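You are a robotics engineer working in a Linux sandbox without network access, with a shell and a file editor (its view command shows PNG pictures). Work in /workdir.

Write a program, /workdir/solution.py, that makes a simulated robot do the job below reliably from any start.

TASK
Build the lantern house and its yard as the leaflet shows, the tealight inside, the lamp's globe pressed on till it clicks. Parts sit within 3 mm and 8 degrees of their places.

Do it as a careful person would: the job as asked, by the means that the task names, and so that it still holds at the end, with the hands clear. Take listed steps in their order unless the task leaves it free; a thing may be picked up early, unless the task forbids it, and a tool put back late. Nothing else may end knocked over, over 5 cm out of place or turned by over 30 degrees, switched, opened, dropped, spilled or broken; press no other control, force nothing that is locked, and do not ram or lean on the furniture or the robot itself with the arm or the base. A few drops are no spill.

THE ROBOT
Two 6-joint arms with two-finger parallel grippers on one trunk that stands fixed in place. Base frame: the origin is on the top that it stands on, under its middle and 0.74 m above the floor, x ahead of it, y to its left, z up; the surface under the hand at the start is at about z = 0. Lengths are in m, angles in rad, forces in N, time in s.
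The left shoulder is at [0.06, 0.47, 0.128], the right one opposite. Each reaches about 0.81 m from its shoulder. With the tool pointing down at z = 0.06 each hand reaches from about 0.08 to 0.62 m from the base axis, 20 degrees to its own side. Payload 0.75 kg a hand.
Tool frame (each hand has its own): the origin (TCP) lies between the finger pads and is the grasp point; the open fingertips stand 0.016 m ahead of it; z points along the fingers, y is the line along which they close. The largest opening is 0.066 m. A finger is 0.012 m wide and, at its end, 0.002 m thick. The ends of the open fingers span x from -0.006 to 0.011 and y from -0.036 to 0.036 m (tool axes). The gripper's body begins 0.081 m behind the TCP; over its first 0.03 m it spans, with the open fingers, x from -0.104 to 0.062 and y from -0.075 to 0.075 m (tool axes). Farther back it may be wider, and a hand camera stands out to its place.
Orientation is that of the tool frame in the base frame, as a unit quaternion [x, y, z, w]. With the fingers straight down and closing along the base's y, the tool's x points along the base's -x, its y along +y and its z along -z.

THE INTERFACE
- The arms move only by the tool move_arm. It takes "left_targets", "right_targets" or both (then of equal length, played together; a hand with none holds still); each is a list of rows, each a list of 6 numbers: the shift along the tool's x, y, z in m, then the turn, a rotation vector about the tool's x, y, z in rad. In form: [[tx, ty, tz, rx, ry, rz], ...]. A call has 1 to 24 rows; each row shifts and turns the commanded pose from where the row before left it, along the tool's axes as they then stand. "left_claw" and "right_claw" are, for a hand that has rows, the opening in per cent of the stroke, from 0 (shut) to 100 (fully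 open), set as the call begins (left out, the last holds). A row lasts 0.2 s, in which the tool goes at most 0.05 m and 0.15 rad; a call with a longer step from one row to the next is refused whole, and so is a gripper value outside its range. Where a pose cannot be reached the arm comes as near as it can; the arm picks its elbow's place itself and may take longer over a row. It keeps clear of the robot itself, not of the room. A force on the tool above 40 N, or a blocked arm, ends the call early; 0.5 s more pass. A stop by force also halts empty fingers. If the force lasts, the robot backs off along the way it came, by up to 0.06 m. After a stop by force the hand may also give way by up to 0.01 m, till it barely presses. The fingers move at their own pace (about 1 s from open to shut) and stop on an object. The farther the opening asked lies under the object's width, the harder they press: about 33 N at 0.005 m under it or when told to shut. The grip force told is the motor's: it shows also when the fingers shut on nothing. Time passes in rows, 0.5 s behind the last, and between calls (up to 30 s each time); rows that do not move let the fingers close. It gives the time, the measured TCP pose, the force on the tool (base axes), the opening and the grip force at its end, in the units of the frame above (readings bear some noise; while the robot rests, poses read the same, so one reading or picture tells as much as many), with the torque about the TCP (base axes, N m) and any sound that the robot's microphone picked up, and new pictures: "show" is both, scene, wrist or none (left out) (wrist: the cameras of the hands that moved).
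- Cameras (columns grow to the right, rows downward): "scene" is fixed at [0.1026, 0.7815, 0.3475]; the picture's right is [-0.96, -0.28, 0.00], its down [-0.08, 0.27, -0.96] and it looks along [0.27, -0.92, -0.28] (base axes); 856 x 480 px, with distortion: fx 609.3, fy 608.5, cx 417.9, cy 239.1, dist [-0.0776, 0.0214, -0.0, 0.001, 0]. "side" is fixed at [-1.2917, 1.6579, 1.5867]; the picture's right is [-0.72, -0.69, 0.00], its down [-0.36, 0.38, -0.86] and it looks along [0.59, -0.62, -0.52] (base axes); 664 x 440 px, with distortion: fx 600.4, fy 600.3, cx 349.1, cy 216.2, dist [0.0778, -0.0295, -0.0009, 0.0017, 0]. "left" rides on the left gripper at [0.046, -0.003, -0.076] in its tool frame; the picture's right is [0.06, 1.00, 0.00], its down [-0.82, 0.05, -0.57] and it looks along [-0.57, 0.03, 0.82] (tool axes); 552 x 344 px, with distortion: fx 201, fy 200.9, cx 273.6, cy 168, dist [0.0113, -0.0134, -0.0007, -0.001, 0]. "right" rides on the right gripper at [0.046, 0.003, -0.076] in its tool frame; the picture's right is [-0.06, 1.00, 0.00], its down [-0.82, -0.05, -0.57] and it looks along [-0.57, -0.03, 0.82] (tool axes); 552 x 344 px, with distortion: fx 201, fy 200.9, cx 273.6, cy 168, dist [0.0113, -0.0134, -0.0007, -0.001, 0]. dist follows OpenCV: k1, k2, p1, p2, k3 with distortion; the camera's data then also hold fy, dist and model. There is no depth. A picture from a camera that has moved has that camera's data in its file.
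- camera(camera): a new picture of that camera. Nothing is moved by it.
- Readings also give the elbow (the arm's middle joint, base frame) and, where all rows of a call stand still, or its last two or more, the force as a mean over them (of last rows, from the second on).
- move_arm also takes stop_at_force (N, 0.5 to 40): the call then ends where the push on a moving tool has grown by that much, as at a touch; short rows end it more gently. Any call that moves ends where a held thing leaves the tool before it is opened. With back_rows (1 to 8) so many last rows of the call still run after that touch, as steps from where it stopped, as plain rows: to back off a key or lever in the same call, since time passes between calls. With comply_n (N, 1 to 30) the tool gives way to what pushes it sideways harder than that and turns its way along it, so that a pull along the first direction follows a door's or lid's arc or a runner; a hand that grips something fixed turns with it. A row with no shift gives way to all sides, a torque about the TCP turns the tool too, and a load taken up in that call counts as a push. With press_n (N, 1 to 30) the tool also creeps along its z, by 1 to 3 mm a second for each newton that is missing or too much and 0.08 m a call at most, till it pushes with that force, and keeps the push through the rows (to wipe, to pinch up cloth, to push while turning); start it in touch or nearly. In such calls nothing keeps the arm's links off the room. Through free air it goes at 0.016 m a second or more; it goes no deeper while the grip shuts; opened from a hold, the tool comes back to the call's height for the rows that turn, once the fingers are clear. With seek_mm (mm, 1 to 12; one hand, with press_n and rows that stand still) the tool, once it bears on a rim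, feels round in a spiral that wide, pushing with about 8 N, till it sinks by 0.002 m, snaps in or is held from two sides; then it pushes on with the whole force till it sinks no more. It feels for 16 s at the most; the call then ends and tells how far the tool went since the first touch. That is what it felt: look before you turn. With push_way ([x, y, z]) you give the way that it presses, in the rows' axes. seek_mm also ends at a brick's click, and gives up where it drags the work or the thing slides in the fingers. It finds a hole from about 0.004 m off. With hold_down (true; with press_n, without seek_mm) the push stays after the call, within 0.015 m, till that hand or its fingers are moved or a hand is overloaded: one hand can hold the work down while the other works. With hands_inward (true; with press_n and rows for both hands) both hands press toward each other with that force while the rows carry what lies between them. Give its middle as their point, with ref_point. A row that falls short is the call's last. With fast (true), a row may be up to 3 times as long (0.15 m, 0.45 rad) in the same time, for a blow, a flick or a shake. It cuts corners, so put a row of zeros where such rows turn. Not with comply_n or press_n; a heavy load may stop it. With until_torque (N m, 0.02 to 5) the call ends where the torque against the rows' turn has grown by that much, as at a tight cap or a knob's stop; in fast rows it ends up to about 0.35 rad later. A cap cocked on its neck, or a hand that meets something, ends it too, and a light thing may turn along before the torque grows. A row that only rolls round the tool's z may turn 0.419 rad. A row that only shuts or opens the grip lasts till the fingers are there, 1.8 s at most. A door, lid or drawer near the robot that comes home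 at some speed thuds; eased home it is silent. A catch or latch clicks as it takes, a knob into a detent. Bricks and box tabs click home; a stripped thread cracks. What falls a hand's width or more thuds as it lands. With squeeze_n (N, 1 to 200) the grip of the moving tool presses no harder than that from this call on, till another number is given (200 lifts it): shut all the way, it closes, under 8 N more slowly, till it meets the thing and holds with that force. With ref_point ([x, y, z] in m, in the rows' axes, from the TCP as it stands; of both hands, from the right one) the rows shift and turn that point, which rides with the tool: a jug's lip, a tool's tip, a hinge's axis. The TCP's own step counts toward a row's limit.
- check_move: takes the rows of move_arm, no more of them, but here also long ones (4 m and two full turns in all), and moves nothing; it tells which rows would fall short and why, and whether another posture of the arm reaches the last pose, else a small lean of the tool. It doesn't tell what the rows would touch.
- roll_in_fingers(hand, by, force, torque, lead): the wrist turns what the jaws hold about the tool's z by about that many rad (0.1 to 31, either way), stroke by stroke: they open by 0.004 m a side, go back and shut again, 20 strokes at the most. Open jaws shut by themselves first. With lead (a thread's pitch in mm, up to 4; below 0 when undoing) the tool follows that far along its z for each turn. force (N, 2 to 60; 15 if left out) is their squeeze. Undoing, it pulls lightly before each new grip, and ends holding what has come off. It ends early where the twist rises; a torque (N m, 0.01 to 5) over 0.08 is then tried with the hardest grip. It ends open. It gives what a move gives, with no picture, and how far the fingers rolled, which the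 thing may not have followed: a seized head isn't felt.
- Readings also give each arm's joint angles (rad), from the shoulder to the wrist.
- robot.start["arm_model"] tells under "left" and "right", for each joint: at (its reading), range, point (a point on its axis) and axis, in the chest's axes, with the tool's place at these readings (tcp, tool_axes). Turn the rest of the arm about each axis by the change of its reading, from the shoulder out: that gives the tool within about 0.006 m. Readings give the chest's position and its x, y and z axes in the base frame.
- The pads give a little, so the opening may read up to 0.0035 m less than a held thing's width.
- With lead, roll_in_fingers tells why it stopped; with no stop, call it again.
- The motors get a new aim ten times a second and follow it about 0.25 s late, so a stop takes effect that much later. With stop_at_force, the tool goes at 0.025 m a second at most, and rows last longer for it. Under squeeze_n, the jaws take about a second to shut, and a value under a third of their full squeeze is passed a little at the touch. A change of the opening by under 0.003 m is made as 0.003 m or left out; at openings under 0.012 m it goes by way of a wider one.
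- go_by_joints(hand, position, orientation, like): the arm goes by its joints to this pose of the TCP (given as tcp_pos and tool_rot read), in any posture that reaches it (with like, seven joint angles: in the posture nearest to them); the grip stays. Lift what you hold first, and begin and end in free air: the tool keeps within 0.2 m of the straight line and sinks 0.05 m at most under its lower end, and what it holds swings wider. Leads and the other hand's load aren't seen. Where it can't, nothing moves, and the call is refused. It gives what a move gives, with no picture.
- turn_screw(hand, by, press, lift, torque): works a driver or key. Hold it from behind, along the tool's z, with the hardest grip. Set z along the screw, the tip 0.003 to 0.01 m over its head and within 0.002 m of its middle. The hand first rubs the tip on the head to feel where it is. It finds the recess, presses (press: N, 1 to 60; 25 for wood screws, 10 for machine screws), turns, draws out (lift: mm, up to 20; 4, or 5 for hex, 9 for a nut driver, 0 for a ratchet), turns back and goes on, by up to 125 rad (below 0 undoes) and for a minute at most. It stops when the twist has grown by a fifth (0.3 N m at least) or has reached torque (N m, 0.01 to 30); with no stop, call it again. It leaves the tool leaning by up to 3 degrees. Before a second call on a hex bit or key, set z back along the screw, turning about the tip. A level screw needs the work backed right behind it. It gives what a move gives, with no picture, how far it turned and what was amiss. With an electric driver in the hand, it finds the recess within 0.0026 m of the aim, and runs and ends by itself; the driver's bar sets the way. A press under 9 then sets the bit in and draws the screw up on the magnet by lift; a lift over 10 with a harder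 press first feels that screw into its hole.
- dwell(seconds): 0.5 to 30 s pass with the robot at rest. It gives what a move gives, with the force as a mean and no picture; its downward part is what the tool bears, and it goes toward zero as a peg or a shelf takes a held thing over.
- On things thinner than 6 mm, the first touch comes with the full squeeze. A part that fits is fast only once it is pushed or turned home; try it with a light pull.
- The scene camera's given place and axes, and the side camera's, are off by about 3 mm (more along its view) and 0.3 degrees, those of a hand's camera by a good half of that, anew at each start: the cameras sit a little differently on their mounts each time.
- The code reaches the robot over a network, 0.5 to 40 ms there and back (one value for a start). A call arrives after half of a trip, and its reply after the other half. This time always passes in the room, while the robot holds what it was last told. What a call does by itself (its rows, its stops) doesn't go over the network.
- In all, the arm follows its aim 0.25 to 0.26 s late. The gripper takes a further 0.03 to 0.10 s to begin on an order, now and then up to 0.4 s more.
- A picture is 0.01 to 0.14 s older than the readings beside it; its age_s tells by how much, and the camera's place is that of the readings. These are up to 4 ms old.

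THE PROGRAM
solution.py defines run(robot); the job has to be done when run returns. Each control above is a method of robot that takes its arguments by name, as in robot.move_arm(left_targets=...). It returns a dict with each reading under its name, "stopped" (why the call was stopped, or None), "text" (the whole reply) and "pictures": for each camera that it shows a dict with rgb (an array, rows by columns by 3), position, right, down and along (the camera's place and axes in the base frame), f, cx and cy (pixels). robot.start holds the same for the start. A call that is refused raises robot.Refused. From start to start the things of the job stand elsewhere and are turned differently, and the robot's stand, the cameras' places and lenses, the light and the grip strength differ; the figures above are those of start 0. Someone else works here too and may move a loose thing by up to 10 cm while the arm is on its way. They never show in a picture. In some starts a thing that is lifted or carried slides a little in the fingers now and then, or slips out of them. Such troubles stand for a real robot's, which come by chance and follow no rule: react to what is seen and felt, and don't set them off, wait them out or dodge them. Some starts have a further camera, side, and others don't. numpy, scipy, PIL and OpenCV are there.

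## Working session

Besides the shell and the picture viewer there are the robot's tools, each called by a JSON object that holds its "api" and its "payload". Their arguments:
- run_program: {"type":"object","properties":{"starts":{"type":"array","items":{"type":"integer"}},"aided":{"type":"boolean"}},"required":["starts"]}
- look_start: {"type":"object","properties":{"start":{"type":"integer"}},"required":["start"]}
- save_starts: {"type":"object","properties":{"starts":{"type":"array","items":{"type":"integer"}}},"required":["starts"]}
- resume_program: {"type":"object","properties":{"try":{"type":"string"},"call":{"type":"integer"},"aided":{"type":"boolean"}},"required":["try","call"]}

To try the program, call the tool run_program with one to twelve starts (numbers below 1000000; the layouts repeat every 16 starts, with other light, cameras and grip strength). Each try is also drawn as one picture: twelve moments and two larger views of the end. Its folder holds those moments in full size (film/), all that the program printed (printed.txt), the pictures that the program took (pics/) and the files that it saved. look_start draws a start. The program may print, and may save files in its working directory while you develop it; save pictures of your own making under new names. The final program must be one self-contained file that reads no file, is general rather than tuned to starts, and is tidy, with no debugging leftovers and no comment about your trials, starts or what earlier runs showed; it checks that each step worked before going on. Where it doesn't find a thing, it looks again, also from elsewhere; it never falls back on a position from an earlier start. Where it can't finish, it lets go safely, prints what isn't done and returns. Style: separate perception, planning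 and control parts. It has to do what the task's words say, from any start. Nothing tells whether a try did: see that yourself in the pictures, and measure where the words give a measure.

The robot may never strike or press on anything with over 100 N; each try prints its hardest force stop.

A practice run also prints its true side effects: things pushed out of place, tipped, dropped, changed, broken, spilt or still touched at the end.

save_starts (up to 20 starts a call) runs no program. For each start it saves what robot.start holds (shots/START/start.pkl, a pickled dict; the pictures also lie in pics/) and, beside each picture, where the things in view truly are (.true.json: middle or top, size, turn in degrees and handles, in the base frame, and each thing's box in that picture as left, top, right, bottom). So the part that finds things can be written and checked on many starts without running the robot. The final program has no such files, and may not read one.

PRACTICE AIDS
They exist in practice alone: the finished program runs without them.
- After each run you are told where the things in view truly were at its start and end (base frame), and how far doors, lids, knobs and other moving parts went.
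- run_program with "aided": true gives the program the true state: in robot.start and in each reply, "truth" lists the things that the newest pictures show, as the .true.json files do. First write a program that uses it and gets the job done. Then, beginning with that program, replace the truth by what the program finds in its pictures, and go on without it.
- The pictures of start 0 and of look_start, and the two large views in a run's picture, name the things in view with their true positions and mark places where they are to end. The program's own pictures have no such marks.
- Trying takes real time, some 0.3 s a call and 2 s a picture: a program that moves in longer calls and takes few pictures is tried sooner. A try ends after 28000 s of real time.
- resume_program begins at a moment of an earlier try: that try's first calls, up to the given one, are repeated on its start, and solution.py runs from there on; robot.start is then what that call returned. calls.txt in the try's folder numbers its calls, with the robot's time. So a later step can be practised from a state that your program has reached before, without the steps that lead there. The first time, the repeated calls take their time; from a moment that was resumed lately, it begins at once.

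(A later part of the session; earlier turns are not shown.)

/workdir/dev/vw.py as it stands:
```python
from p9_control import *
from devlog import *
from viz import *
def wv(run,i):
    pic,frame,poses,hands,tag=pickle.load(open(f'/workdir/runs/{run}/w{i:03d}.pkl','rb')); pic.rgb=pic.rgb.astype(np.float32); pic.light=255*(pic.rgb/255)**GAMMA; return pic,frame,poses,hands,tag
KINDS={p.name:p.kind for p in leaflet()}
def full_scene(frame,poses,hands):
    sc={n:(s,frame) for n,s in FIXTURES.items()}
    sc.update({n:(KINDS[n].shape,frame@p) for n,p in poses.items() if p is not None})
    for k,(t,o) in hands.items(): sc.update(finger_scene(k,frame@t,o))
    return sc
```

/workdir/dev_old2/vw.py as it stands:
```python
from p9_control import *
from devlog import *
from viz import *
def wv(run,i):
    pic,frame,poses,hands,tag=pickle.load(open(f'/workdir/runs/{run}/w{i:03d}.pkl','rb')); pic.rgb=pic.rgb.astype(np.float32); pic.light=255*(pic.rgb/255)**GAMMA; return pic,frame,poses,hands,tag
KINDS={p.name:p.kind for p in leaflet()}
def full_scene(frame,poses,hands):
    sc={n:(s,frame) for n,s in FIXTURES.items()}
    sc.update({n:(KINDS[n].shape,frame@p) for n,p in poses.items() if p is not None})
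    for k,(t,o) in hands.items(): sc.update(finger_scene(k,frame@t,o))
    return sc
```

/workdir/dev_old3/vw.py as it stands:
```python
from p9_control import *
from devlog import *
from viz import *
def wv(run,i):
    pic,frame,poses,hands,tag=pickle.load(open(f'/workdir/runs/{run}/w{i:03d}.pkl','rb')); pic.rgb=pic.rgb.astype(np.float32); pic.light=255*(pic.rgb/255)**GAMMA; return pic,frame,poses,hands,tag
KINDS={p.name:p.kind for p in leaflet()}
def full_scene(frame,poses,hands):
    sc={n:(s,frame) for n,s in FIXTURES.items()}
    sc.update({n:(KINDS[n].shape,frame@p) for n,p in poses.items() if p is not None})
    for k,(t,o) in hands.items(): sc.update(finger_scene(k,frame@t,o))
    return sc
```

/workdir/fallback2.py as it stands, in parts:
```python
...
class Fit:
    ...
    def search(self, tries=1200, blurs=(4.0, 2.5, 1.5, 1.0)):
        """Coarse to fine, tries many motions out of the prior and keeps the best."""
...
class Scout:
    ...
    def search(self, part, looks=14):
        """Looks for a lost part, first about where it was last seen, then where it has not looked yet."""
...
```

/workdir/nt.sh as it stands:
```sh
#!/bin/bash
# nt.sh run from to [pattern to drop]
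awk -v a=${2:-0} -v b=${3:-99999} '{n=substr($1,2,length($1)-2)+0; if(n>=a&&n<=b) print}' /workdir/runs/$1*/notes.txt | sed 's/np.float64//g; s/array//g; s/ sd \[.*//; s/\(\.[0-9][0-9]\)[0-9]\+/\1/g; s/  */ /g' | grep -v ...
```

```bash
cd /workdir; cat dev/p8_grips.py
```

```text
from p7_planning import *
#--
# =====================================================================================
# Planning: grips, and the way of a part from hand to hand to its place
# =====================================================================================

PINCH = np.array([3.5, 0.0, 11.5])
HOVER, HANDOVER_COST, REGRASP_COST = 12.0, 5.0, 25.0


class Grips:
    """The ways to hold a kind of part: the tool's poses in its frame, the widths there, and what each costs.

    A spot is a point between the fingertips, the line along which they close, the width and a cost.
    `rise` is how far the part goes down into its place, `caught` from how far above that its place guides
    it, `shorts` at which heights it may be let go, `lean` by how many degrees it is tipped to get one edge
    in first, and `spare` the least room left beside each open finger. With `deeper`, the fingers had best
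    reach so much farther past the spot. `tilts` are the degrees by which it may go in askew, if need be.
    """

    def __init__(self, kind, spots, rise, caught, shorts=(0,), lean=0, spare=4.5, step=7.5, deeper=0.0, tilts=()):
        self.kind, self.rise, self.caught, self.shorts, self.lean, self.spare = kind, rise, caught, shorts, lean, spare
        self.leeways = [EYE[None]] + [np.array([turn(Z, way) @ turn(X, tilt) @ turn(Z, spin - way)
                                                for way in range(0, 360, 45) for spin in (0, -5, 5)]) for tilt in tilts]
        rolls = np.array([turn(Y, a) @ turn(Z, flip) @ pose(-PINCH) for a in np.arange(0, 360, step) for flip in (0, 180)])
        tools, widths, costs = [], [], []
        for (point, closing, width, cost), depth in product(spots, {0.0, deeper}):
            ahead = unit(closing[2] * closing - Z) if abs(closing[2]) < 0.9 else Y
            around = pose(point, np.c_[np.cross(closing, ahead), closing, ahead]) @ rolls @ shift(z=depth)
            x, y, z = placed_points(np.linalg.inv(around), kind.points).transpose(2, 0, 1)
            share = (FINGERTIP - z) / 62.4
            beside = (share > 0) & (x > -1.5 - 22.3 * share) & (x < 8.6 + 12.9 * share)
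            fits = ~(beside & (np.abs(y) > width / 2 + 6.17 * share + 0.4)).any(1) & (z.min(1) > -62)
            for variant in kind.turns:
                tools.append(variant @ around[fits])
                widths.append(np.full(fits.sum(), width))
                costs.append(cost + 1.5 * (deeper - depth) + np.maximum(0, -10 - z.min(1))[fits] / 80)
        self.tools, self.widths, self.costs = map(np.concatenate, (tools, widths, costs))

    def opening(self, width):
        return np.minimum(width + 2 * self.spare, FULL_OPENING)

    def holds(self, part):
        """Whether a part is so far into its place that this guides it."""
        off = part.offset()
        return abs(off[2]) < self.caught and np.hypot(*off[:2]) < 4.5 and np.linalg.norm(off[3:]) < np.radians(20)

    def halfway(self, part):
        """Whether a part is well on its way into its place, but not yet guided by it."""
        off = part.offset()
        return self.caught <= off[2] < self.rise - 14 and np.hypot(*off[:2]) < 10

    def entry(self, goal, short, tip=0):
        """The part's poses on its way down to where it is let go. It may tip one way (1) or the other (-1)."""
        path, height = [goal @ shift(z=self.rise + 2.5)], self.rise - 4.0
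        if self.lean and tip:
            side = tip * goal[:3, 0]
            edge = goal[:3, 3] + side * self.kind.box[1, 0]
            tipped = pose(edge) @ turn(np.cross(Z, side), self.lean) @ pose(-edge) @ goal
            path = [pose(out * side + (self.rise + up) * Z) @ tipped for out, up in ((-1.2, 2.5), (-1.2, -3.3), (1, -3.3))]
            path.append(pose(0.6 * side + (self.rise - 5.5) * Z) @ goal)
            height = self.rise - 11.0
        last = short or -1.0
        steps = np.linspace(max(height, last), last, 1 + int(max(0, np.ceil((height - last) / 8))))
        return path + [goal @ shift(z=z) for z in steps]


def face_spots(thickness, *places):
    return [((x, 0, z), Y, thickness, cost) for x, z, cost in places]


def edge_spots(*places):
    """From side to side across a flat part that lies on its face; the first place is the best."""
    return [((0, 3, z), X, width, 12 if k else 4) for k, (z, width) in enumerate(places)]


def end_spots(height, *places):
    """Likewise from foot to top."""
    return [((x, 3, height / 2), Z, height, cost) for x, cost in places]


def wall_grips(kind):
    half = kind.box[1, 0]
    spots = face_spots(5, (0, 52, 0), (0, 56, 0.3), (8, 52, 0.3), (14, 54, 0.8), (half - 11, 32, 2), (half - 11, 12, 2), (0, 12, 2))
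    spots += end_spots(WALL_HEIGHT, (0, 12), (half - 8, 13), (8 - half, 13))
    spots += edge_spots(*((z, 2 * half) for z in (32, 8, 56))) if 2 * half < FULL_OPENING else []
    return Grips(kind, spots, WALL_HEIGHT, 46, (0, 8, 16, 28), lean=7)


GRIPS = {grips.kind: grips for grips in (
    wall_grips(DOOR_WALL), wall_grips(BACK_WALL), wall_grips(SHORT_WALL),
    Grips(TABBED_FIR, face_spots(4, (0, 39, 0), (0, 28, 0), (8, 49, 0.8), (7, 68, 1.5), (0, 8, 3))
          + edge_spots((17, 52), (7, 16), (41, 42), (63, 30)), SLOT_DEPTH + 1, 7),
    Grips(POINTED_FIR, face_spots(4, (9, 56, 0.3), (10, 36, 0.3), (0, 62, 0.2), (13, 12, 1.5))
          + edge_spots((6, 52), (30, 42), (52, 30)), 74, 32, (0, 8, 16, 23)),
    Grips(FENCE, face_spots(4, (0, 30.5, 0), (10.5, 30.5, 1), (0, 7, 3), (17, 15, 3))
          + edge_spots((25, 48), (4, 30)) + end_spots(42, (0, 12), (10.5, 13), (-10.5, 13)), SLOT_DEPTH, 6),
    Grips(LAMP, [((0, 0, z), Y, 8.2, cost) for z, cost in ((38, 0), (60, 0.5))] + [((0, 0, 15), Y, 15, 1)], SLOT_DEPTH, 6, spare=6, step=15),
    Grips(TEALIGHT, [((0, 0, z), Y, 37, cost) for z, cost in ((12, 0), (14, 2), (16, 4))], 4.8, 3.6, (0, 2),
          step=3.75, tilts=(2, 4, 7)),
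    Grips(GLOBE, [((0, 0, 0), turn(X, a)[:3, 1], 21, a / 12) for a in (0, 20, 40)], 8.3, 5.5, (3,), spare=5, step=15, deeper=2.3),
    Grips(CHIMNEY, [((0, 0, 13), Y, 16, 0)], 12.8, 8, spare=5, step=15),
    Grips(ROOF, [((x, 0, 45.7), Y, 13, abs(x) / 8) for x in (0, -10, 10)], 7, 3.5),
)}


def raised(poses, height):
    return shift(z=height) @ poses


def descent(tool):
    """The way down that keeps a thing between the open fingers."""
    return unit(tool[2, 1] * tool[:3, 1] - Z)


def unlikeness(tools, tool):
    return np.linalg.norm((tools - tool)[:, :3] * (1, 1, 1, 0.04), axis=(1, 2))


def distinct(tools, costs, count):
    """The cheapest of these tool poses that are not much alike."""
    chosen, costs = [], costs.copy()
    while len(chosen) < count and np.isfinite(costs.min()):
        chosen.append(costs.argmin())
        costs[unlikeness(tools, tools[chosen[-1]]) < 0.6] = np.inf
    return chosen


class Transfers:
    """Rates grips by how well the arms can take a part up with them, pass it on and set it in."""

    def __init__(self, world, planner):
        self.world, self.planner, self.settings = world, planner, {}

    def rate(self, side, part, tools, openings, rise, least_ease=0.0, least_gap=1.0, least_dip=0.25):
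        """What it costs to have the tool at these poses, and above them by the rise."""
        costs = np.full(len(tools), np.inf)
        hand, room = self.world.hands[side], self.planner.room([part])
        for opening in np.unique(openings):
            mover = Mover(hand, room, opening)
            index = np.flatnonzero((openings == opening) & (tools[:, 2, 2] < -least_dip))
            _, first, same = np.unique(tools[index].round(2).reshape(-1, 16) + 0.0, axis=0, return_index=True, return_inverse=True)
            low = tools[index[first]]
            q, above = hand.solve(low), hand.solve(raised(low, rise))
            ease = np.where(np.abs(q - above).max(1) < 0.9, np.minimum(mover.ease(q), mover.ease(above)), -1)
            cost = np.full(len(low), np.inf)
            for chunk in chunks(np.flatnonzero(ease > least_ease), 300):
                gap = mover.clearance(q[chunk])
                cost[chunk] = np.where(gap >= least_gap, 0.25 / (ease[chunk] + 0.08) + 3 / np.maximum(gap, 0.5), np.inf)
            costs[index] = (cost + np.interp(-low[:, 2, 2], (0.1, 0.55, 1), (2.3, 0.3, 0)))[same.ravel()]
        return costs

    def taking(self, side, part):
        """The cost of taking the part up with each grip; those tried before at this place cost more."""
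        grips = GRIPS[part.kind]
        tools = part.place @ grips.tools
        slant = np.abs(tools[:, 2, 1])
        costs, level = np.full(len(tools), np.inf), slant < 0.6
        costs[level] = self.rate(side, part, raised(tools[level], 1.0), grips.opening(grips.widths[level]), 35, -0.05, 0)
        failures = sum(np.exp(-(unlikeness(tools, tried) / 0.4) ** 2) for tried in part.tried)
        return costs + grips.costs + np.interp(slant, (0, 0.35, 0.6), (0, 1, 15)) + 3 * failures ** 2

    def widest_opening(self, side, part, tool, width):
        """The widest opening that the room around a resting part leaves the fingers."""
        openings = GRIPS[part.kind].opening(width + np.array([14, 9, 5, 0]))
        q = self.world.hands[side].solve(raised(tool, 1.0))[None]
        movers = [self.planner.mover(side, opening, [part]) for opening in openings]
        return openings[np.argmax([min(mover.clearance(q)[0], 5) + min(mover.off_base(q)[0] // 4, 0) for mover in movers])]

    def setting(self, side, part, goals, tools, widths, *limits):
        """The cost of setting the part in with each grip: for each height of letting go and each of these poses."""
        grips = GRIPS[part.kind]
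        tools = (goals[:, None] @ tools).reshape(-1, 4, 4)
        openings = np.tile(grips.opening(widths), len(goals))
        costs = [self.rate(side, part, raised(tools, short), openings, grips.rise + HOVER - short, *limits) + short / 16
                 for short in grips.shorts]
        return np.reshape(costs, (len(costs), len(goals), -1))

    def entry(self, part, goal, short):
        """The way down into its place that suits the arm which holds a part."""
        mover = Mover(part.hand, self.planner.room([part]), part.hand.opening)

        def merit(path):
            q = part.hand.solve(np.array(path[:4]) @ inverse(part.in_hand))
            return min(mover.ease(q).min() + 0.06, 0.03 * mover.clearance(q).min())

        tipped = max((GRIPS[part.kind].entry(goal, short, tip) for tip in (1, -1)), key=merit)
        return tipped if merit(tipped) > 0 else GRIPS[part.kind].entry(goal, short)

    def resting(self, part, count=8000):
        """The tool's pose at which a held part rests on a free place that both arms reach, as upright as can be."""
        rng, kind, room = self.planner.rng, part.kind, self.planner.room()
        sides = np.r_[np.repeat(UPRIGHTS[:1], 6, 0), UPRIGHTS] if not kind.flat else UPRIGHTS
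        yaws, spins = about(2, rng.uniform(0, 2 * np.pi, count)), kind.turns[rng.integers(len(kind.turns), size=count), :3, :3]
        poses, askew = np.tile(EYE, (count, 1, 1)), rng.random(count) < (1 if kind is GLOBE else 0.2)
        poses[:, :3, :3] = yaws @ sides[rng.integers(len(sides), size=count)] @ spins
        poses[askew, :3, :3] = Rotation.from_quat(rng.normal(size=(askew.sum(), 4))).as_matrix()
        poses[:, :2, 3] = rng.uniform((-205, -180), (-120, 180), (count, 2))
        poses[:, 2, 3] = MAT_TOP - placed_points(poses, kind.rim)[..., 2].min(1)
        foot = placed_points(poses, kind.rim) * (1, 1, 0)
        free = (room.heights_at(foot).min(1) > MAT_TOP - 1) & (room.clearance(foot + (MAT_TOP + 19) * Z) >= 18)
        poses, askew = poses[free], askew[free]
        tools, middles = poses @ inverse(part.in_hand), placed_points(poses, kind.middle[None])[:, 0]
        costs = self.rate(part.hand.side, part, tools, np.full(len(tools), GRIPS[kind].opening(part.width + 4)), 30)
        costs += middles[:, 2] / 10 + (middles[:, 1] - self.world.trunk[1, 3]) ** 2 / 100 ** 2
        costs += 10 * askew - 4 * poses[:, 2, 2] * (not kind.flat)
        if not np.isfinite(costs).any():
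            raise Trouble(f"no place to put the {part.name} down")
        return tools[costs.argmin()]

    def worth(self, side, part):
        """The least cost of setting the part in with each of its grips."""
        grips = GRIPS[part.kind]
        if (side, part) not in self.settings:
            self.settings[side, part] = self.setting(side, part, part.goal @ part.kind.turns, grips.tools, grips.widths).min((0, 1))
        return self.settings[side, part]

    def first_grip(self, part):
        """The hand and the grip with which to take a part up, or None."""
        grips, self.settings = GRIPS[part.kind], {}
        taking = {side: self.taking(side, part) for side in SIDES}
        direct = {side: taking[side] + self.worth(side, part) for side in SIDES}
        options = [(costs.min(), side, costs.argmin()) for side, costs in direct.items()]
        if not part.kind.flat:
            regrasping = {side: taking[side] + REGRASP_COST + 4 * grips.tools[:, 2, 2] for side in SIDES}
            options += [(costs.min(), side, costs.argmin()) for side, costs in regrasping.items()]
        for hops, side in product((1, 2), SIDES):
            for i in distinct(grips.tools, taking[side], 8):
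                if taking[side][i] + hops * HANDOVER_COST + 3 < min(options)[0]:
                    way = self.next_grip(side, part, grips.tools[i], grips.widths[i], hops)
                    options += [(taking[side][i] + way[0], side, i)] if way else []
        cost, side, index = min(options)
        note('plan', part.name, side, cost, 'direct', direct[side][index], apply(grips.tools[index], PINCH), grips.tools[index][:3, 2])  #dbg
        return (side, index) if np.isfinite(cost) else None

    def next_grip(self, giver, part, tool, width, hops):
        """The cost, the other hand's grip and the two arms' postures for passing a part on, or None."""
        if part.kind is GLOBE:
            return None
        grips, taker = GRIPS[part.kind], opposite(giver)
        worth, holder = self.worth(taker, part), self.holder(giver, part, tool, width)
        if hops == 2:
            ends = self.worth(giver, part) + grips.costs
            worth = np.full(len(ends), np.inf)
            for k in distinct(grips.tools, ends, 4):
                worth = np.minimum(worth, ends[k] + HANDOVER_COST + self.crowding(grips, grips.tools[k], grips.widths[k]))
        costs = worth + grips.costs + HANDOVER_COST + self.crowding(grips, tool, width, np.isfinite(worth))
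        options = []
        for j in distinct(grips.tools, costs, 8):
            if not options or costs[j] + 1 < min(options)[0]:
                ease, postures = self.meetings(holder, self.standoff(holder, inverse(tool) @ grips.tools[j]))
                options += [(costs[j] + ease[0], j, postures)] if len(ease) else []
        return min(options, default=None)

    def holder(self, side, part, tool, width):
        return Mover(self.world.hands[side], self.planner.room([part]), width, (part.kind, inverse(tool)))

    @staticmethod
    def standoff(holder, relative):
        """The other hand's way to a pose in the holder's frame, from where it is clear of that hand and its load."""
        path, balls = np.array([relative @ shift(z=-back) for back in range(0, 160, 10)]), hand_balls(FULL_OPENING)
        gaps = gap_between(with_radius(placed_points(path, balls[:, :3]), balls[:, 3]), holder.balls)
        return path[[max(5, np.minimum(gaps, 20).argmax()), 0]]

    @staticmethod
    def crowding(grips, tool, width, among=True):
        """The cost of having the other hand at each grip beside this one; endless where they would touch."""
        others = inverse(tool) @ grips.tools
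        costs = np.full(len(others), np.inf)
        own_balls, own_fingers = hand_balls(width), cKDTree(finger_points(width))
        for other_width in np.unique(grips.widths):
            index = np.flatnonzero(among & (others[:, 2, 2] < 0.4) & (grips.widths == other_width))
            balls = hand_balls(grips.opening(other_width))
            balls = with_radius(placed_points(others[index], balls[:, :3]), balls[:, 3])
            big = own_balls[:, 3] > 20
            index = index[np.minimum(gap_between(balls[:, big], own_balls), gap_between(balls, own_balls[big])) > 12]
            if len(index):
                fingers = np.concatenate([finger_points(other_width), finger_points(grips.opening(other_width)) - 8 * Z])
                gap = own_fingers.query(placed_points(others[index], fingers[fingers[:, 2] > -16]), distance_upper_bound=20)[0].min(1)
                costs[index] = np.where(gap > 5, 10 / np.clip(gap, 5, 20) + 0.5 * others[index, 2, 2], np.inf)
        return costs

    def showing(self, part, way):
        """The two arms' postures at which the free one sees a held part from a way in the holder's frame, or None."""
        mount = self.world.hands[opposite(part.hand.side)].calibration.mount
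        aside = Rotation.align_vectors([-way], [(0, -0.42, 1)])[0].as_matrix()
        cameras = [pose(apply(part.in_hand, part.kind.middle)) @ turn(way, roll) @ pose(135 * way, aside) for roll in range(0, 360, 45)]
        holder = self.holder(part.hand.side, part, inverse(part.in_hand), part.width)
        options = [self.meetings(holder, [camera @ inverse(mount)], 3000) for camera in cameras]
        return min(((costs[0], pairs[0]) for costs, pairs in options if len(costs)), key=lambda o: o[0], default=(0, None))[1]

    def meetings(self, holder, path, count=10000):
        """Where the other hand can go along a path given in the holder's frame.

        Gives the costs and, best first, the pairs of the holder's posture and the other's at the path's start.
        """
        rng, other = self.planner.rng, Mover(self.world.hands[opposite(holder.hand.side)], holder.room, FULL_OPENING)
        tools = np.tile(EYE, (count, 1, 1))
        tools[:, :3, :3] = Rotation.from_quat(rng.normal(size=(count, 4))).as_matrix()
        tools[:, :3, 3] = rng.uniform((-220, -130, 100), (-110, 130, 240), (count, 3))
        own = np.array([holder.hand.solve(tools @ shift(z=-back)) for back in (0, 60)])
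        others = np.array([other.hand.solve(tools @ relative) for relative in path])
        ease = np.minimum(holder.ease(own).min(0), other.ease(others).min(0))
        ease[np.maximum(np.ptp(own, axis=0), np.ptp(others, axis=0)).max(1) > 0.9] = 0
        cost = 0.3 / (np.abs(ease) + 0.08) + tools[:, 2, 3] / 200
        best = np.flatnonzero(ease > 0.05)
        best = best[np.argsort(cost[best])[:120]]
        for q, other_q in ((own[0], others[0]), (own[0], others[-1]), (own[1], others[-1])):
            if len(best):
                (_, hand, links), (_, other_hand, other_links) = holder.bodies(q[best]), other.bodies(other_q[best])
                gap = np.minimum(gap_between(links, np.concatenate([other_hand, other_links], 1)), gap_between(hand, other_links))
                best = best[(gap > 25) & (np.minimum(holder.clearance(q[best]), other.clearance(other_q[best])) >= 26)]
        return cost[best], np.stack([own[0, best], others[0, best]], 1)
```

```bash
cd /workdir/dev; cat ov2.py sh2.py; python3 ov2.py 2 1.2 036_169:11 036_169:12 036_169:13 036_169:14 036_169:15 036_169:16 2>&1 | tail -3
```

```text
"""ov2.py half cols 'run:id:part' ... : plain and overlaid crops"""
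from vw import *
import sys,glob
H=float(sys.argv[1]); ims=[]
for a in sys.argv[3:]:
    run,i,name=a.split(':'); i=int(i); run=glob.glob('../runs/%s'%run.replace('_','*_start'))[0].split('/')[-1]
    name=next(p.name for p in leaflet() if p.name.replace(' half','').replace(' fir','').replace(' ','').startswith(name))
    pic,fr,poses,hands,tag=wv(run,i); sc=full_scene(fr,poses,hands)
    P=poses[name] if poses[name] is not None else next(p for p in leaflet() if p.name==name).wanted
    c=apply(fr@P,KINDS[name].middle); u=pic.pixels(c[:2]/c[2]); crop=(u[0]-H,u[1]-H,u[0]+H,u[1]+H)
    for names in ([],[n for n in (name,'plate','lamp post') if n in sc]):
        ims.append(label(cv2.resize(overlay(pic,sc,names,150/H,crop),(300,300)),'%s %s'%(a,tag)))
sheet(ims,int(sys.argv[2]),'../v/a.png')
"""sh2.py cols scale 'run:id' ...: whole pictures"""
from vw import *
import sys,glob
ims=[]; k=float(sys.argv[2])
for a in sys.argv[3:]:
    run,i=a.split(':'); run=glob.glob('../runs/%s'%run.replace('_','*_start'))[0].split('/')[-1]
    pic,fr,poses,hands,tag=wv(run,int(i)); ims.append(label(cv2.resize(overlay(pic,{},[],1,(0,0,pic.width,pic.height)),None,fx=k,fy=k),a+' '+tag))
sheet(ims,int(sys.argv[1]),'../v/a.png')
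    run,i,name=a.split(':'); i=int(i); run=glob.glob('../runs/%s'%run.replace('_','*_start'))[0].split('/')[-1]
    ^^^^^^^^^^
ValueError: not enough values to unpack (expected 3, got 2)
```

```bash
cd /workdir/dev; python3 ov2.py 60 4 036_169:11:tea 036_169:12:tea 036_169:13:tea 036_169:14:tea 036_169:15:tea 036_169:16:tea 2>&1 | tail -3
```

```text
(no output)
```

View /workdir/v/a.png

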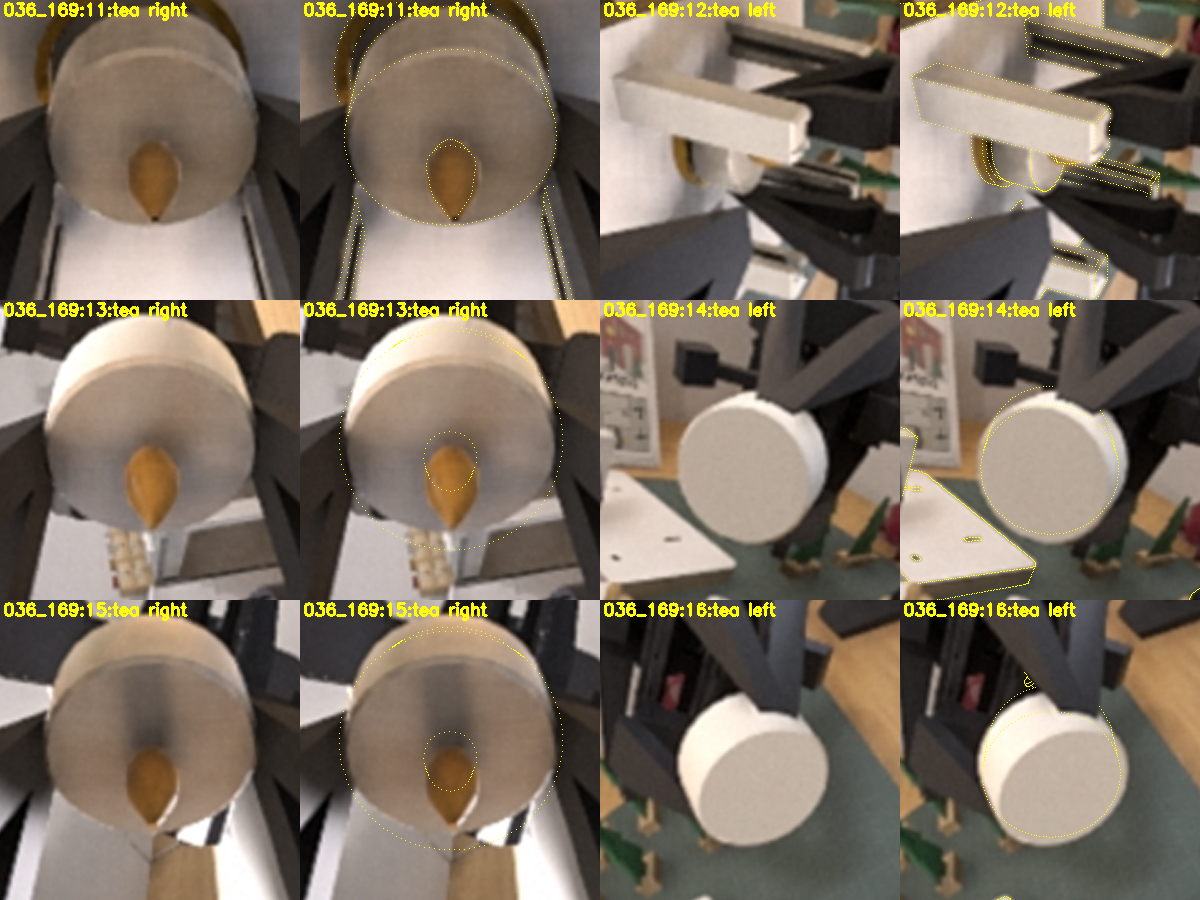

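```bash
cd /workdir; ./nt.sh 036_start162 34 175 'home|survey|stops|view' | cut -c1-130 | awk '/miss/{m=$0; c++; next} {if(c){print "   x" c, m; c=0}; print}' | head -110; grep -n "LEAST_MATCH =" dev/*.py
```

```text
   x5 [38] miss [-0.13 -0.25 0.06]
[39] closed tealight 36.30 37
[45] fit tealight m 0.79 n 169 [-0.52, 0.37, -0.49, -0.11, -0.43, 0.25]
   x8 [53] miss [-0.39 -0.34 1.2 ]
[54] lower 27.00 [-0.41 -0.28 2.63]
[56] fit tealight m 0.75 n 153 [0.65, -1.06, 0.96, -0.28, 0.42, -0.26]
[56] set tealight 2 [0.53, -0.64, 5.07, -0.03, 0.39, 0.0]
[59] fit tealight m 0.75 n 163 [0.22, 0.46, -0.5, 1.47, -0.1, -0.3]
   x8 [67] miss [-0.27 0.79 0.57]
[68] lower 27.00 [-0.31 0.91 1.75]
[70] fit tealight m 0.76 n 155 [-0.14, -0.08, 0.73, -0.45, -0.55, -0.3]
[70] set tealight 2 [1.22, -0.53, 4.68, -0.47, -0.55, 0.0]
[73] fit tealight m 0.75 n 159 [-0.15, 0.21, -0.19, 0.38, -0.01, -0.09]
   x6 [79] miss [ 0.04 0.49 -0.27]
[80] lower 27.00 [0.59 1.27 2.09]
[82] fit tealight m 0.81 n 169 [-0.21, 0.59, 1.14, -2.12, -2.1, -0.32]
[82] set tealight 2 [0.85, -0.85, 5.17, -2.36, -2.12, 0.0]
[85] fit tealight m 0.79 n 168 [0.13, -0.48, -0.98, 1.66, 2.17, -0.02]
   x6 [91] miss [-0.04 -0.09 1.73]
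[92] lower 27.00 [-0.09 0.51 2.16]
[94] fit tealight m 0.74 n 152 [-0.27, 0.19, 0.54, -2.49, -2.01, -0.11]
[94] set tealight 2 [0.35, -1.18, 4.94, -2.18, -2.09, 0.0]
[97] fit tealight m 0.76 n 170 [0.19, -0.4, -0.53, 0.96, 1.02, -0.05]
   x8 [105] miss [ 0.85 0.44 -1.5 ]
[106] lower 27.00 [0.65 0.27 5.34]
[108] wiggled [-0.32 -0.43 3.54]
[110] wiggled [0.28 0.07 4.28]
[112] fit tealight m 0.77 n 162 [0.45, -0.34, -0.76, 0.13, 0.31, -0.08]
[112] set tealight 2 [0.16, -0.58, 6.27, -0.17, 0.53, -0.0]
[115] fit tealight m 0.76 n 167 [-0.42, 0.68, 0.01, 1.4, -0.16, -0.14]
   x2 [117] miss [0.28 0.26 0.45]
[118] lower 27.00 [-0.1 0.99 1.69]
[120] fit tealight m 0.81 n 164 [-0.2, 0.34, 1.28, -2.56, -2.09, -0.15]
[120] set tealight 2 [1.79, -1.7, 5.18, -2.31, -2.25, 0.0]
[123] fit tealight m 0.78 n 171 [0.52, -0.7, -0.28, 1.81, 2.04, 0.14]
[123] TROUBLE the tealight did not go in 
[123] ===== trouble 666s
[130] fit tealight m 0.81 n 170 [-0.08, 0.65, 0.27, -2.24, -2.29, -0.18]
   x8 [138] miss [ 2.3 -0.15 -1.98]
[139] lower 27.00 [-0.66 1.1 5.6 ]
[141] wiggled [-1.33 1.68 5.64]
[143] wiggled [-0.77 2.28 5.8 ]
[145] fit tealight m 0.80 n 162 [-0.51, -0.05, 0.13, 0.01, -0.02, -0.11]
[145] set tealight 2 [1.94, -0.63, 8.26, -2.17, -0.17, 0.0]
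[148] fit tealight m 0.71 n 144 [0.09, -0.14, 0.72, -0.1, 0.1, -0.23]
   x5 [153] miss [ 0.25 -0.47 -0.68]
[154] lower 27.00 [ 2.24 3.33 13.27]
[156] wiggled [-0.03 1.83 7.09]
[158] wiggled [0.03 2.05 5.33]
[160] fit tealight m 0.82 n 164 [0.09, 0.05, -0.7, -0.68, -0.7, -0.46]
[160] set tealight 2 [2.09, -1.66, 6.87, -2.49, -1.06, 0.0]
[163] fit tealight m 0.83 n 173 [-0.06, 0.25, 0.13, 0.38, 0.16, -0.05]
   x8 [171] miss [0.97 1.09 1.26]
[172] lower 27.00 [ 0.12 -0.91 -0.12]
[174] fit tealight m 0.81 n 149 [-0.06, -0.29, -0.09, -0.46, 0.04, -0.21]
[174] set tealight 2 [0.0, -0.19, 2.4, -4.58, 0.15, 0.0]
dev/e2.py:198:''','''STRIDE, LEAST_MATCH = 3, 0.45
dev/p6_finding.py:7:STRIDE, LEAST_MATCH = 3, 0.45
```

```bash
cd /workdir/dev; cat p3_vision.py; cat vw.py; grep -n -A12 "def tealight_solids" p2_models.py
```

```text
from p2_models import *
#--
# =====================================================================================
# Perception: matching the shapes' edges to a picture
# =====================================================================================

GAMMA = 2.2
EDGE_NOISE = 0.7
PALE = [MATERIAL[name] for name in ("wax", "cup", "snow", "post")]
FICKLE = [MATERIAL[name] for name in ("unknown", "globe")]


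class Picture:
    """A camera's picture and lens. The camera's frame is x right, y down, z along its view."""

    def __init__(self, data):
        self.rgb = np.asarray(data["rgb"], np.float32)
        self.light = 255 * (self.rgb / 255) ** GAMMA
        self.height, self.width = self.rgb.shape[:2]
        self.f = float(data["f"])
        self.lens = np.array([[self.f, 0, data["cx"]], [0, data.get("fy", self.f), data["cy"]], [0, 0, 1]])
        self.distortion = np.array(data.get("dist", np.zeros(5)), float)
        axes = np.array([data["right"], data["down"], data["along"]], float).T
        self.told = pose(np.array(data["position"]) * 1000, Rotation.from_matrix(axes).as_matrix())
        corners = self.flat([(0, 0), (self.width, 0), (0, self.height), (self.width, self.height)])
        self.extent = np.abs(corners).max(0) * 1.05

    def pixels(self, flat):
        """Pixel places of points given on the plane z = 1."""
        k1, k2, p1, p2, k3 = self.distortion
        x, y = flat[..., 0], flat[..., 1]
        r = x * x + y * y
        scale = 1 + r * (k1 + r * (k2 + r * k3))
        u = x * scale + 2 * p1 * x * y + p2 * (r + 2 * x * x)
        v = y * scale + p1 * (r + 2 * y * y) + 2 * p2 * x * y
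        return np.stack([u * self.lens[0, 0] + self.lens[0, 2], v * self.lens[1, 1] + self.lens[1, 2]], -1)

    def flat(self, pixels):
        points = np.array(pixels, float).reshape(-1, 1, 2)
        stop = (cv2.TERM_CRITERIA_COUNT, 15, 0)
        return cv2.undistortPointsIter(points, self.lens, self.distortion, None, None, stop).reshape(-1, 2)

    def holds(self, points, margin=4):
        """Which points, given in the camera's frame, lie within the picture."""
        flat = points[:, :2] / np.maximum(points[:, 2:], 1e-6)
        ahead = (points[:, 2] > 20) & (np.abs(flat) < self.extent).all(1)
        u, v = self.pixels(np.where(ahead[:, None], flat, 0)).T
        return ahead & (u > margin) & (u < self.width - 1 - margin) & (v > margin) & (v < self.height - 1 - margin)

    def sample(self, image, flat):
        at = self.pixels(flat).astype(np.float32).reshape(len(flat), -1, 2)
        values = cv2.remap(image, at, None, cv2.INTER_LINEAR, borderMode=cv2.BORDER_REPLICATE)
        return values.reshape(*flat.shape[:-1], -1)


def cast(scene, flat):
    """What the rays through these points meet. A scene maps names to a shape and its pose in the camera's frame."""
    rays = np.c_[flat, np.ones(len(flat))]
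    depth = np.full(len(rays), np.inf)
    material = np.zeros(len(rays), int)
    owner = np.full(len(rays), -1)
    normal = np.zeros((len(rays), 3))
    for i, (shape, place) in enumerate(scene.values()):
        d, m, n = shape.cast(inverse(place)[:3, 3], rays @ place[:3, :3])
        nearer = d < depth
        depth[nearer], material[nearer], owner[nearer] = d[nearer], m[nearer], i
        normal[nearer] = n[nearer] @ place[:3, :3].T
    return depth, material, owner, normal


def edge_points(picture, scene, names, gap=3.5, blind=()):
    """Points on the named shapes' visible edges, about `gap` pixels apart, where the material changes."""
    order = list(scene)
    parts = []
    for name in names:
        shape, place = scene[name]
        sight = inverse(place)[:3, 3] - shape.points
        a = np.einsum("ij,ij->i", sight, shape.normal_a) > 0
        b = np.einsum("ij,ij->i", sight, shape.normal_b) > 0
        bend = np.einsum("ij,ij->i", shape.normal_a, shape.normal_b)
        index = np.flatnonzero((a != b) | (a & b & ((bend < 0.85) | (bend > 0.9999))))
        points = apply(place, shape.points[index])
        inside = picture.holds(points)
        index, points = index[inside], points[inside]
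        flat = points[:, :2] / points[:, 2:]
        tangent = shape.tangents[index] @ place[:3, :3].T
        run = (tangent[:, :2] - flat * tangent[:, 2:]) / points[:, 2:]
        length = np.linalg.norm(run, axis=1) * shape.steps[index] * picture.f
        keep = shape.rank[index] < length / gap
        across = unit(run[keep])[:, ::-1] * (1, -1)
        parts.append((np.full(keep.sum(), order.index(name)), shape.points[index[keep]], points[keep, 2], flat[keep], across))
    owner, local, depth, flat, across = (np.concatenate(column) for column in zip(*parts))
    seen = cast(scene, flat)[0] > depth - 1.0
    owner, local, depth, flat, across = (a[seen] for a in (owner, local, depth, flat, across))
    offsets = np.array([-3.0, -0.8, 0.8, 3.0])[:, None, None] / picture.f
    far, material, beside = (a.reshape(4, -1) for a in cast(scene, (flat + offsets * across).reshape(-1, 2))[:3])
    robot = np.isin(material, [MATERIAL[name] for name in blind])
    contrast = PALETTE[material[2]] - PALETTE[material[1]]
    faint = np.isin(material[1:3], PALE).all(0) & np.isin(material[1:3], PALE[:2]).any(0) & (material[1] != material[2])
    contrast[faint] = 30
    keep = np.linalg.norm(contrast, axis=1) > 45
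    keep &= ~(robot & (far < depth + 4)).any(0)
    keep &= (beside[1] == owner) | (beside[2] == owner)
    lone = (material[0] == material[1]) & (material[2] == material[3])
    vague = faint | (robot | np.isin(material, FICKLE))[1:3].any(0)
    found = dict(owner=owner, local=local, contrast=contrast, lone=lone, vague=vague, across=across)
    return {key: value[keep] for key, value in found.items()}


def find_edges(picture, flat, edges, reach, step=0.5):
    """For each edge point, how many pixels off the nearest fitting edge lies, and how clear it is."""
    offsets = np.arange(-reach - 3.5, reach + 3.5 + step / 2, step)
    across = edges["across"][:, None] / picture.f
    line = flat[:, None] + offsets[None, :, None] * across
    along = across[..., ::-1] * (1, -1)
    light = sum(picture.sample(picture.light, line + k * along) for k in (-1, 0, 1)) / 3
    colours = 255 * (light / 255) ** (1 / GAMMA)
    change, offsets = colours[:, 4:] - colours[:, :-4], offsets[2:-2]
    size = np.linalg.norm(edges["contrast"], axis=1)[:, None]
    strength = np.einsum("ijk,ik->ij", change, edges["contrast"]) / size
    whole = np.linalg.norm(change, axis=2)
    strength = np.where(edges["vague"][:, None], whole, np.where(strength > 0.6 * whole, strength, 0.3 * whole))
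    strength /= size
    before, middle, after = strength[:, 3:-5], strength[:, 4:-4], strength[:, 5:-3]
    peaks = (middle >= before) & (middle > after) & (middle > 0.12)
    merit = np.where(peaks, np.minimum(middle, 0.6) * np.exp(-0.7 * (offsets[4:-4] / reach) ** 2), 0)
    rows, best = np.arange(len(flat)), merit.argmax(1) + 4
    # The lens blurs light, not grey levels: the edge lies where the light changes fastest.
    rise = light[:, 4:] - light[:, :-4]
    rise = np.einsum("ijk,ik->ij", rise, rise[rows, best])
    near = best[:, None] + np.arange(-2, 3)
    top = near[rows, rise[rows[:, None], near].argmax(1)]
    a, b, c = (rise[rows, top + k] for k in (-1, 0, 1))
    off = offsets[top] + step * np.clip(0.5 * (a - c) / np.minimum(a - 2 * b + c, -1e-6), -0.5, 0.5)
    return off, np.where(merit.max(1) > 0, np.clip(strength[rows, best] / 0.35, 0, 1), 0)


class Fit:
    """Moves the named shapes as one till their edges lie on those of one or more pictures.

    A view is a picture, a scene and the pose, in that camera's frame, of the frame in which
    the motion is reckoned. `spread` is the covariance of that motion before looking.
    """

    def __init__(self, views, names, spread, blind=("hand", "arm"), gap=3.5):
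        self.views, self.names, self.blind, self.gap = views, names, blind, gap
        self.prior = np.linalg.inv(spread)
        self.spread = spread
        self.motion = np.eye(4)
        self.match, self.count, self.expected = 0.0, 0, 0

    def scene(self, view, motion=None):
        _, scene, frame = view
        change = frame @ (self.motion if motion is None else motion) @ inverse(frame)
        return {name: (shape, change @ place if name in self.names else place)
                for name, (shape, place) in scene.items()}

    def _edges(self, gap):
        """Per view: the picture, the frame, the edge points and where they lie in that frame, unmoved."""
        out = []
        for view in self.views:
            picture, scene, frame = view
            edges = edge_points(picture, self.scene(view), [n for n in self.names if n in scene], gap, self.blind)
            places = np.array([inverse(frame) @ place for _, place in scene.values()])[edges["owner"]]
            if len(places):
                points = np.einsum("nij,nj->ni", places[:, :3, :3], edges["local"]) + places[:, :3, 3]
                out.append((picture, frame, edges, points))
        return out

    def _scores(self, seen, motions, blur):
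        """How well each of many motions fits, at a given sharpness."""
        turns = Rotation.from_rotvec(motions[:, 3:]).as_matrix()
        total, count = np.zeros(len(motions)), 1e-6
        for picture, frame, edges, points in seen:
            rotations = (frame[:3, :3] @ turns).astype(np.float32)
            moved = points.astype(np.float32) @ rotations.transpose(0, 2, 1)
            moved += apply(frame, motions[:, :3])[:, None].astype(np.float32)
            flat = np.clip(moved[..., :2] / np.maximum(moved[..., 2:], 1), -picture.extent, picture.extent)
            at = picture.pixels(flat).astype(np.float32)
            soft = cv2.GaussianBlur(picture.rgb, (0, 0), blur)
            across = (edges["across"] * (1 + blur)).astype(np.float32)
            ahead, behind = (cv2.remap(soft, at + k * across, None, cv2.INTER_NEAREST,
                                       borderMode=cv2.BORDER_REPLICATE) for k in (1, -1))
            change = ahead - behind
            size = np.linalg.norm(edges["contrast"], axis=1)
            strength = np.einsum("hnk,nk->hn", change, (edges["contrast"] / size[:, None]).astype(np.float32))
            whole = np.sqrt(np.einsum("hnk,hnk->hn", change, change))
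            strength = np.where(edges["vague"], 0.5 * whole, 2 * strength - whole)
            total += np.clip(strength / size, -0.1, 0.5).sum(1)
            count += len(points)
        return total / count

    def search(self, tries=1200, blurs=(4.0, 2.5, 1.5, 1.0)):
        """Coarse to fine, tries many motions out of the prior and keeps the best."""
        seen = self._edges(2 * self.gap)
        if not seen:
            return self
        rng = np.random.default_rng(0)
        root = np.linalg.cholesky(self.spread)
        sway = sum(self._slopes(p, f, e, x)[1].T @ self._slopes(p, f, e, x)[1] for p, f, e, x in seen)
        sway /= sum(len(x) for *_, x in seen)
        motions = np.r_[[to_vector(self.motion)], rng.normal(size=(tries, 6)) @ root.T]
        for blur in blurs:
            jitter = np.linalg.cholesky(np.linalg.inv(2 * self.prior + 4 * sway / blur ** 2))
            for _ in range(2):
                cost = 0.002 * np.einsum("hi,ij,hj->h", motions, self.prior, motions)
                best = motions[np.argsort(cost - self._scores(seen, motions, blur))[:12]]
                motions = np.r_[best, np.repeat(best, 25, 0) + rng.normal(size=(300, 6)) @ jitter.T]
        self.motion = from_vector(motions[0])
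        return self

    def _slopes(self, picture, frame, edges, points):
        """Where the points show, and how many pixels they go across their edges for a small motion."""
        place = frame @ self.motion
        seen = apply(place, points)
        flat = seen[:, :2] / seen[:, 2:]
        across = edges["across"]
        pull = np.c_[across, -np.einsum("ij,ij->i", across, flat)] * picture.f / seen[:, 2:] @ place[:3, :3]
        return flat, np.c_[pull, np.cross(points, pull)]

    def support(self):
        """How much speaks for the motion found: edges met, less edges missed and how unlikely it is."""
        motion = to_vector(self.motion)
        return self.count - 0.3 * (self.expected - self.count) - 2 * motion @ self.prior @ motion

    def refine(self, reaches=(5.0, 3.0, 2.0)):
        """Robust least squares on the nearest edges."""
        for reach in reaches:
            slopes, offs, weights = [np.zeros((0, 6))], [[]], [[]]
            for picture, frame, edges, points in self._edges(self.gap):
                flat, slope = self._slopes(picture, frame, edges, points)
                off, clear = find_edges(picture, flat, edges, reach)
                slopes.append(slope)
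                offs.append(off)
                weights.append(clear * np.where(edges["lone"], 1, 0.5) * np.where(edges["vague"], 0.4, 1))
            slope, off, weight = map(np.concatenate, (slopes, offs, weights))
            so_far, step = to_vector(self.motion), np.zeros(6)
            for width in np.geomspace(reach, 0.25 * reach, 6):
                trust = weight / (1 + ((off - slope @ step) / width) ** 2) ** 2
                information = slope.T @ (slope * trust[:, None]) / EDGE_NOISE ** 2
                pull = slope.T @ (trust * off) / EDGE_NOISE ** 2
                step = np.linalg.solve(information + self.prior, pull - self.prior @ so_far)
            self.motion = self.motion @ from_vector(step)
        self.spread = np.linalg.inv(information + self.prior)
        self.count = int(np.sum((weight > 0) & (np.abs(off - slope @ step) < 0.9)))
        self.expected, self.match = len(off), self.count / max(len(off), 1)
        return self
from p9_control import *
from devlog import *
from viz import *
def wv(run,i):
    pic,frame,poses,hands,tag=pickle.load(open(f'/workdir/runs/{run}/w{i:03d}.pkl','rb')); pic.rgb=pic.rgb.astype(np.float32); pic.light=255*(pic.rgb/255)**GAMMA; return pic,frame,poses,hands,tag
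KINDS={p.name:p.kind for p in leaflet()}
def full_scene(frame,poses,hands):
    sc={n:(s,frame) for n,s in FIXTURES.items()}
    sc.update({n:(KINDS[n].shape,frame@p) for n,p in poses.items() if p is not None})
    for k,(t,o) in hands.items(): sc.update(finger_scene(k,frame@t,o))
    return sc
54:def tealight_solids():
55-    profile = [(0, 0), (18.5, 0), (18.5, 17.3), (2.2, 17.3), (4.2, 22), (3.2, 28.5), (0.3, 35)]
56-    return [lathe(profile, ["cup", "wax", "cup"] + ["flame"] * 3, 32)]
57-
58-
59-def chimney_solids():
60-    profile = [(0, 6), (3.3, 6), (3.3, 0), (8, 0), (8, 21.6), (9.3, 21.6), (9.3, 26.5), (3.2, 26.5), (3.2, 21), (0, 21)]
61-    return [lathe(profile, ["hole", "hole", "brick", "brick", "snow", "snow", "snow", "hole", "hole"])]
62-
63-
64-def roof_solids():
65-    section = mirrored([(0, 38), (44.5, 4.5), (47.1, 7.8), (6.5, 39.4), (6.5, 53.2)])
66-    return [board(section, 108, "snow").moved(ALONG_Y),
```

```bash
cd /workdir; python3 - <<'E'
import glob,re
for f in sorted(glob.glob('runs/0[23][0-9]_*/notes.txt')):
    if int(f[5:8])<26: continue
    L=[l.strip() for l in open(f)]
    for i in range(1,len(L)-2):
        m=[re.match(r'\[(\d+)\] fit (.*) m ([\d.]+) n (\d+) (\[.*?\])',l) for l in L[i-1:i+3]]
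        if not m[0] and m[1] and m[2] and not m[3] and m[1][2]==m[2][2] and float(m[1][3])<0.65 and 'view' in L[i-1] and not re.search('find|hole|dark|peg',L[i+2]):
            a,b=m[1],m[2]
            big=max(abs(x-y) for x,y in zip(eval(a[5]),eval(b[5])))
            if big>3: print(f[5:17],a[1],a[2],a[3],a[4],'|',b[3],b[4],[round(x) for x in eval(b[5])],L[i+2][:60])
E
```

```text
026_start78/ 37 tealight 0.62 146 | 0.74 167 [2, -3, 2, 3, -2, 0] [38] miss [-0.5   0.55 -2.85]
034_start134 398 tabbed fir half 3 0.38 114 | 0.54 215 [0, -3, 8, 4, 0, -9] [399] miss [ 3.45 10.14 21.96]
034_start134 412 tabbed fir half 3 0.35 102 | 0.56 229 [-5, 2, 0, -6, 18, 8] [412] set tabbed fir half 3 0 [-10.62, -0.81, 12.62, -6.73, 
034_start134 429 tabbed fir half 3 0.50 193 | 0.44 172 [-1, 0, -1, 0, 6, 0] [429] set tabbed fir half 3 0 [-7.15, -2.32, 9.45, -0.23, 8.
034_start135 290 tabbed fir half 3 0.34 69 | 0.32 60 [3, 0, 1, -1, -4, 0] [290] TROUBLE the tabbed fir half 3 was not seen in the fing
034_start135 296 tabbed fir half 3 0.56 178 | 0.38 82 [2, 0, -3, 0, -3, -1] [297] miss [ 1.21  6.55 12.06]
034_start135 521 lamp post 0.32 23 | 0.99 118 [3, 4, -25, 7, -2, 0] [522] miss [ 0.1  -1.96 -3.31]
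034_start142 195 tabbed fir half 3 0.45 122 | 0.52 184 [0, 2, -4, 4, -6, -3] [196] miss [12.35  1.73 23.42]
036_start169 41 tealight 0.42 99 | 0.57 106 [0, -1, 4, 17, 11, 0] [41] TROUBLE the tealight has slid too far in the fingers
036_start169 51 tealight 0.40 94 | 0.37 100 [1, 0, -4, -2, -4, 0] [51] TROUBLE the tealight was not seen in the fingers
036_start169 58 tealight 0.45 126 | 0.75 226 [1, -1, -3, -16, -10, 0] [60] view 17 right m 0.93 n 262 [-0.04, -0.02, 207.0, 0.0, 0
```

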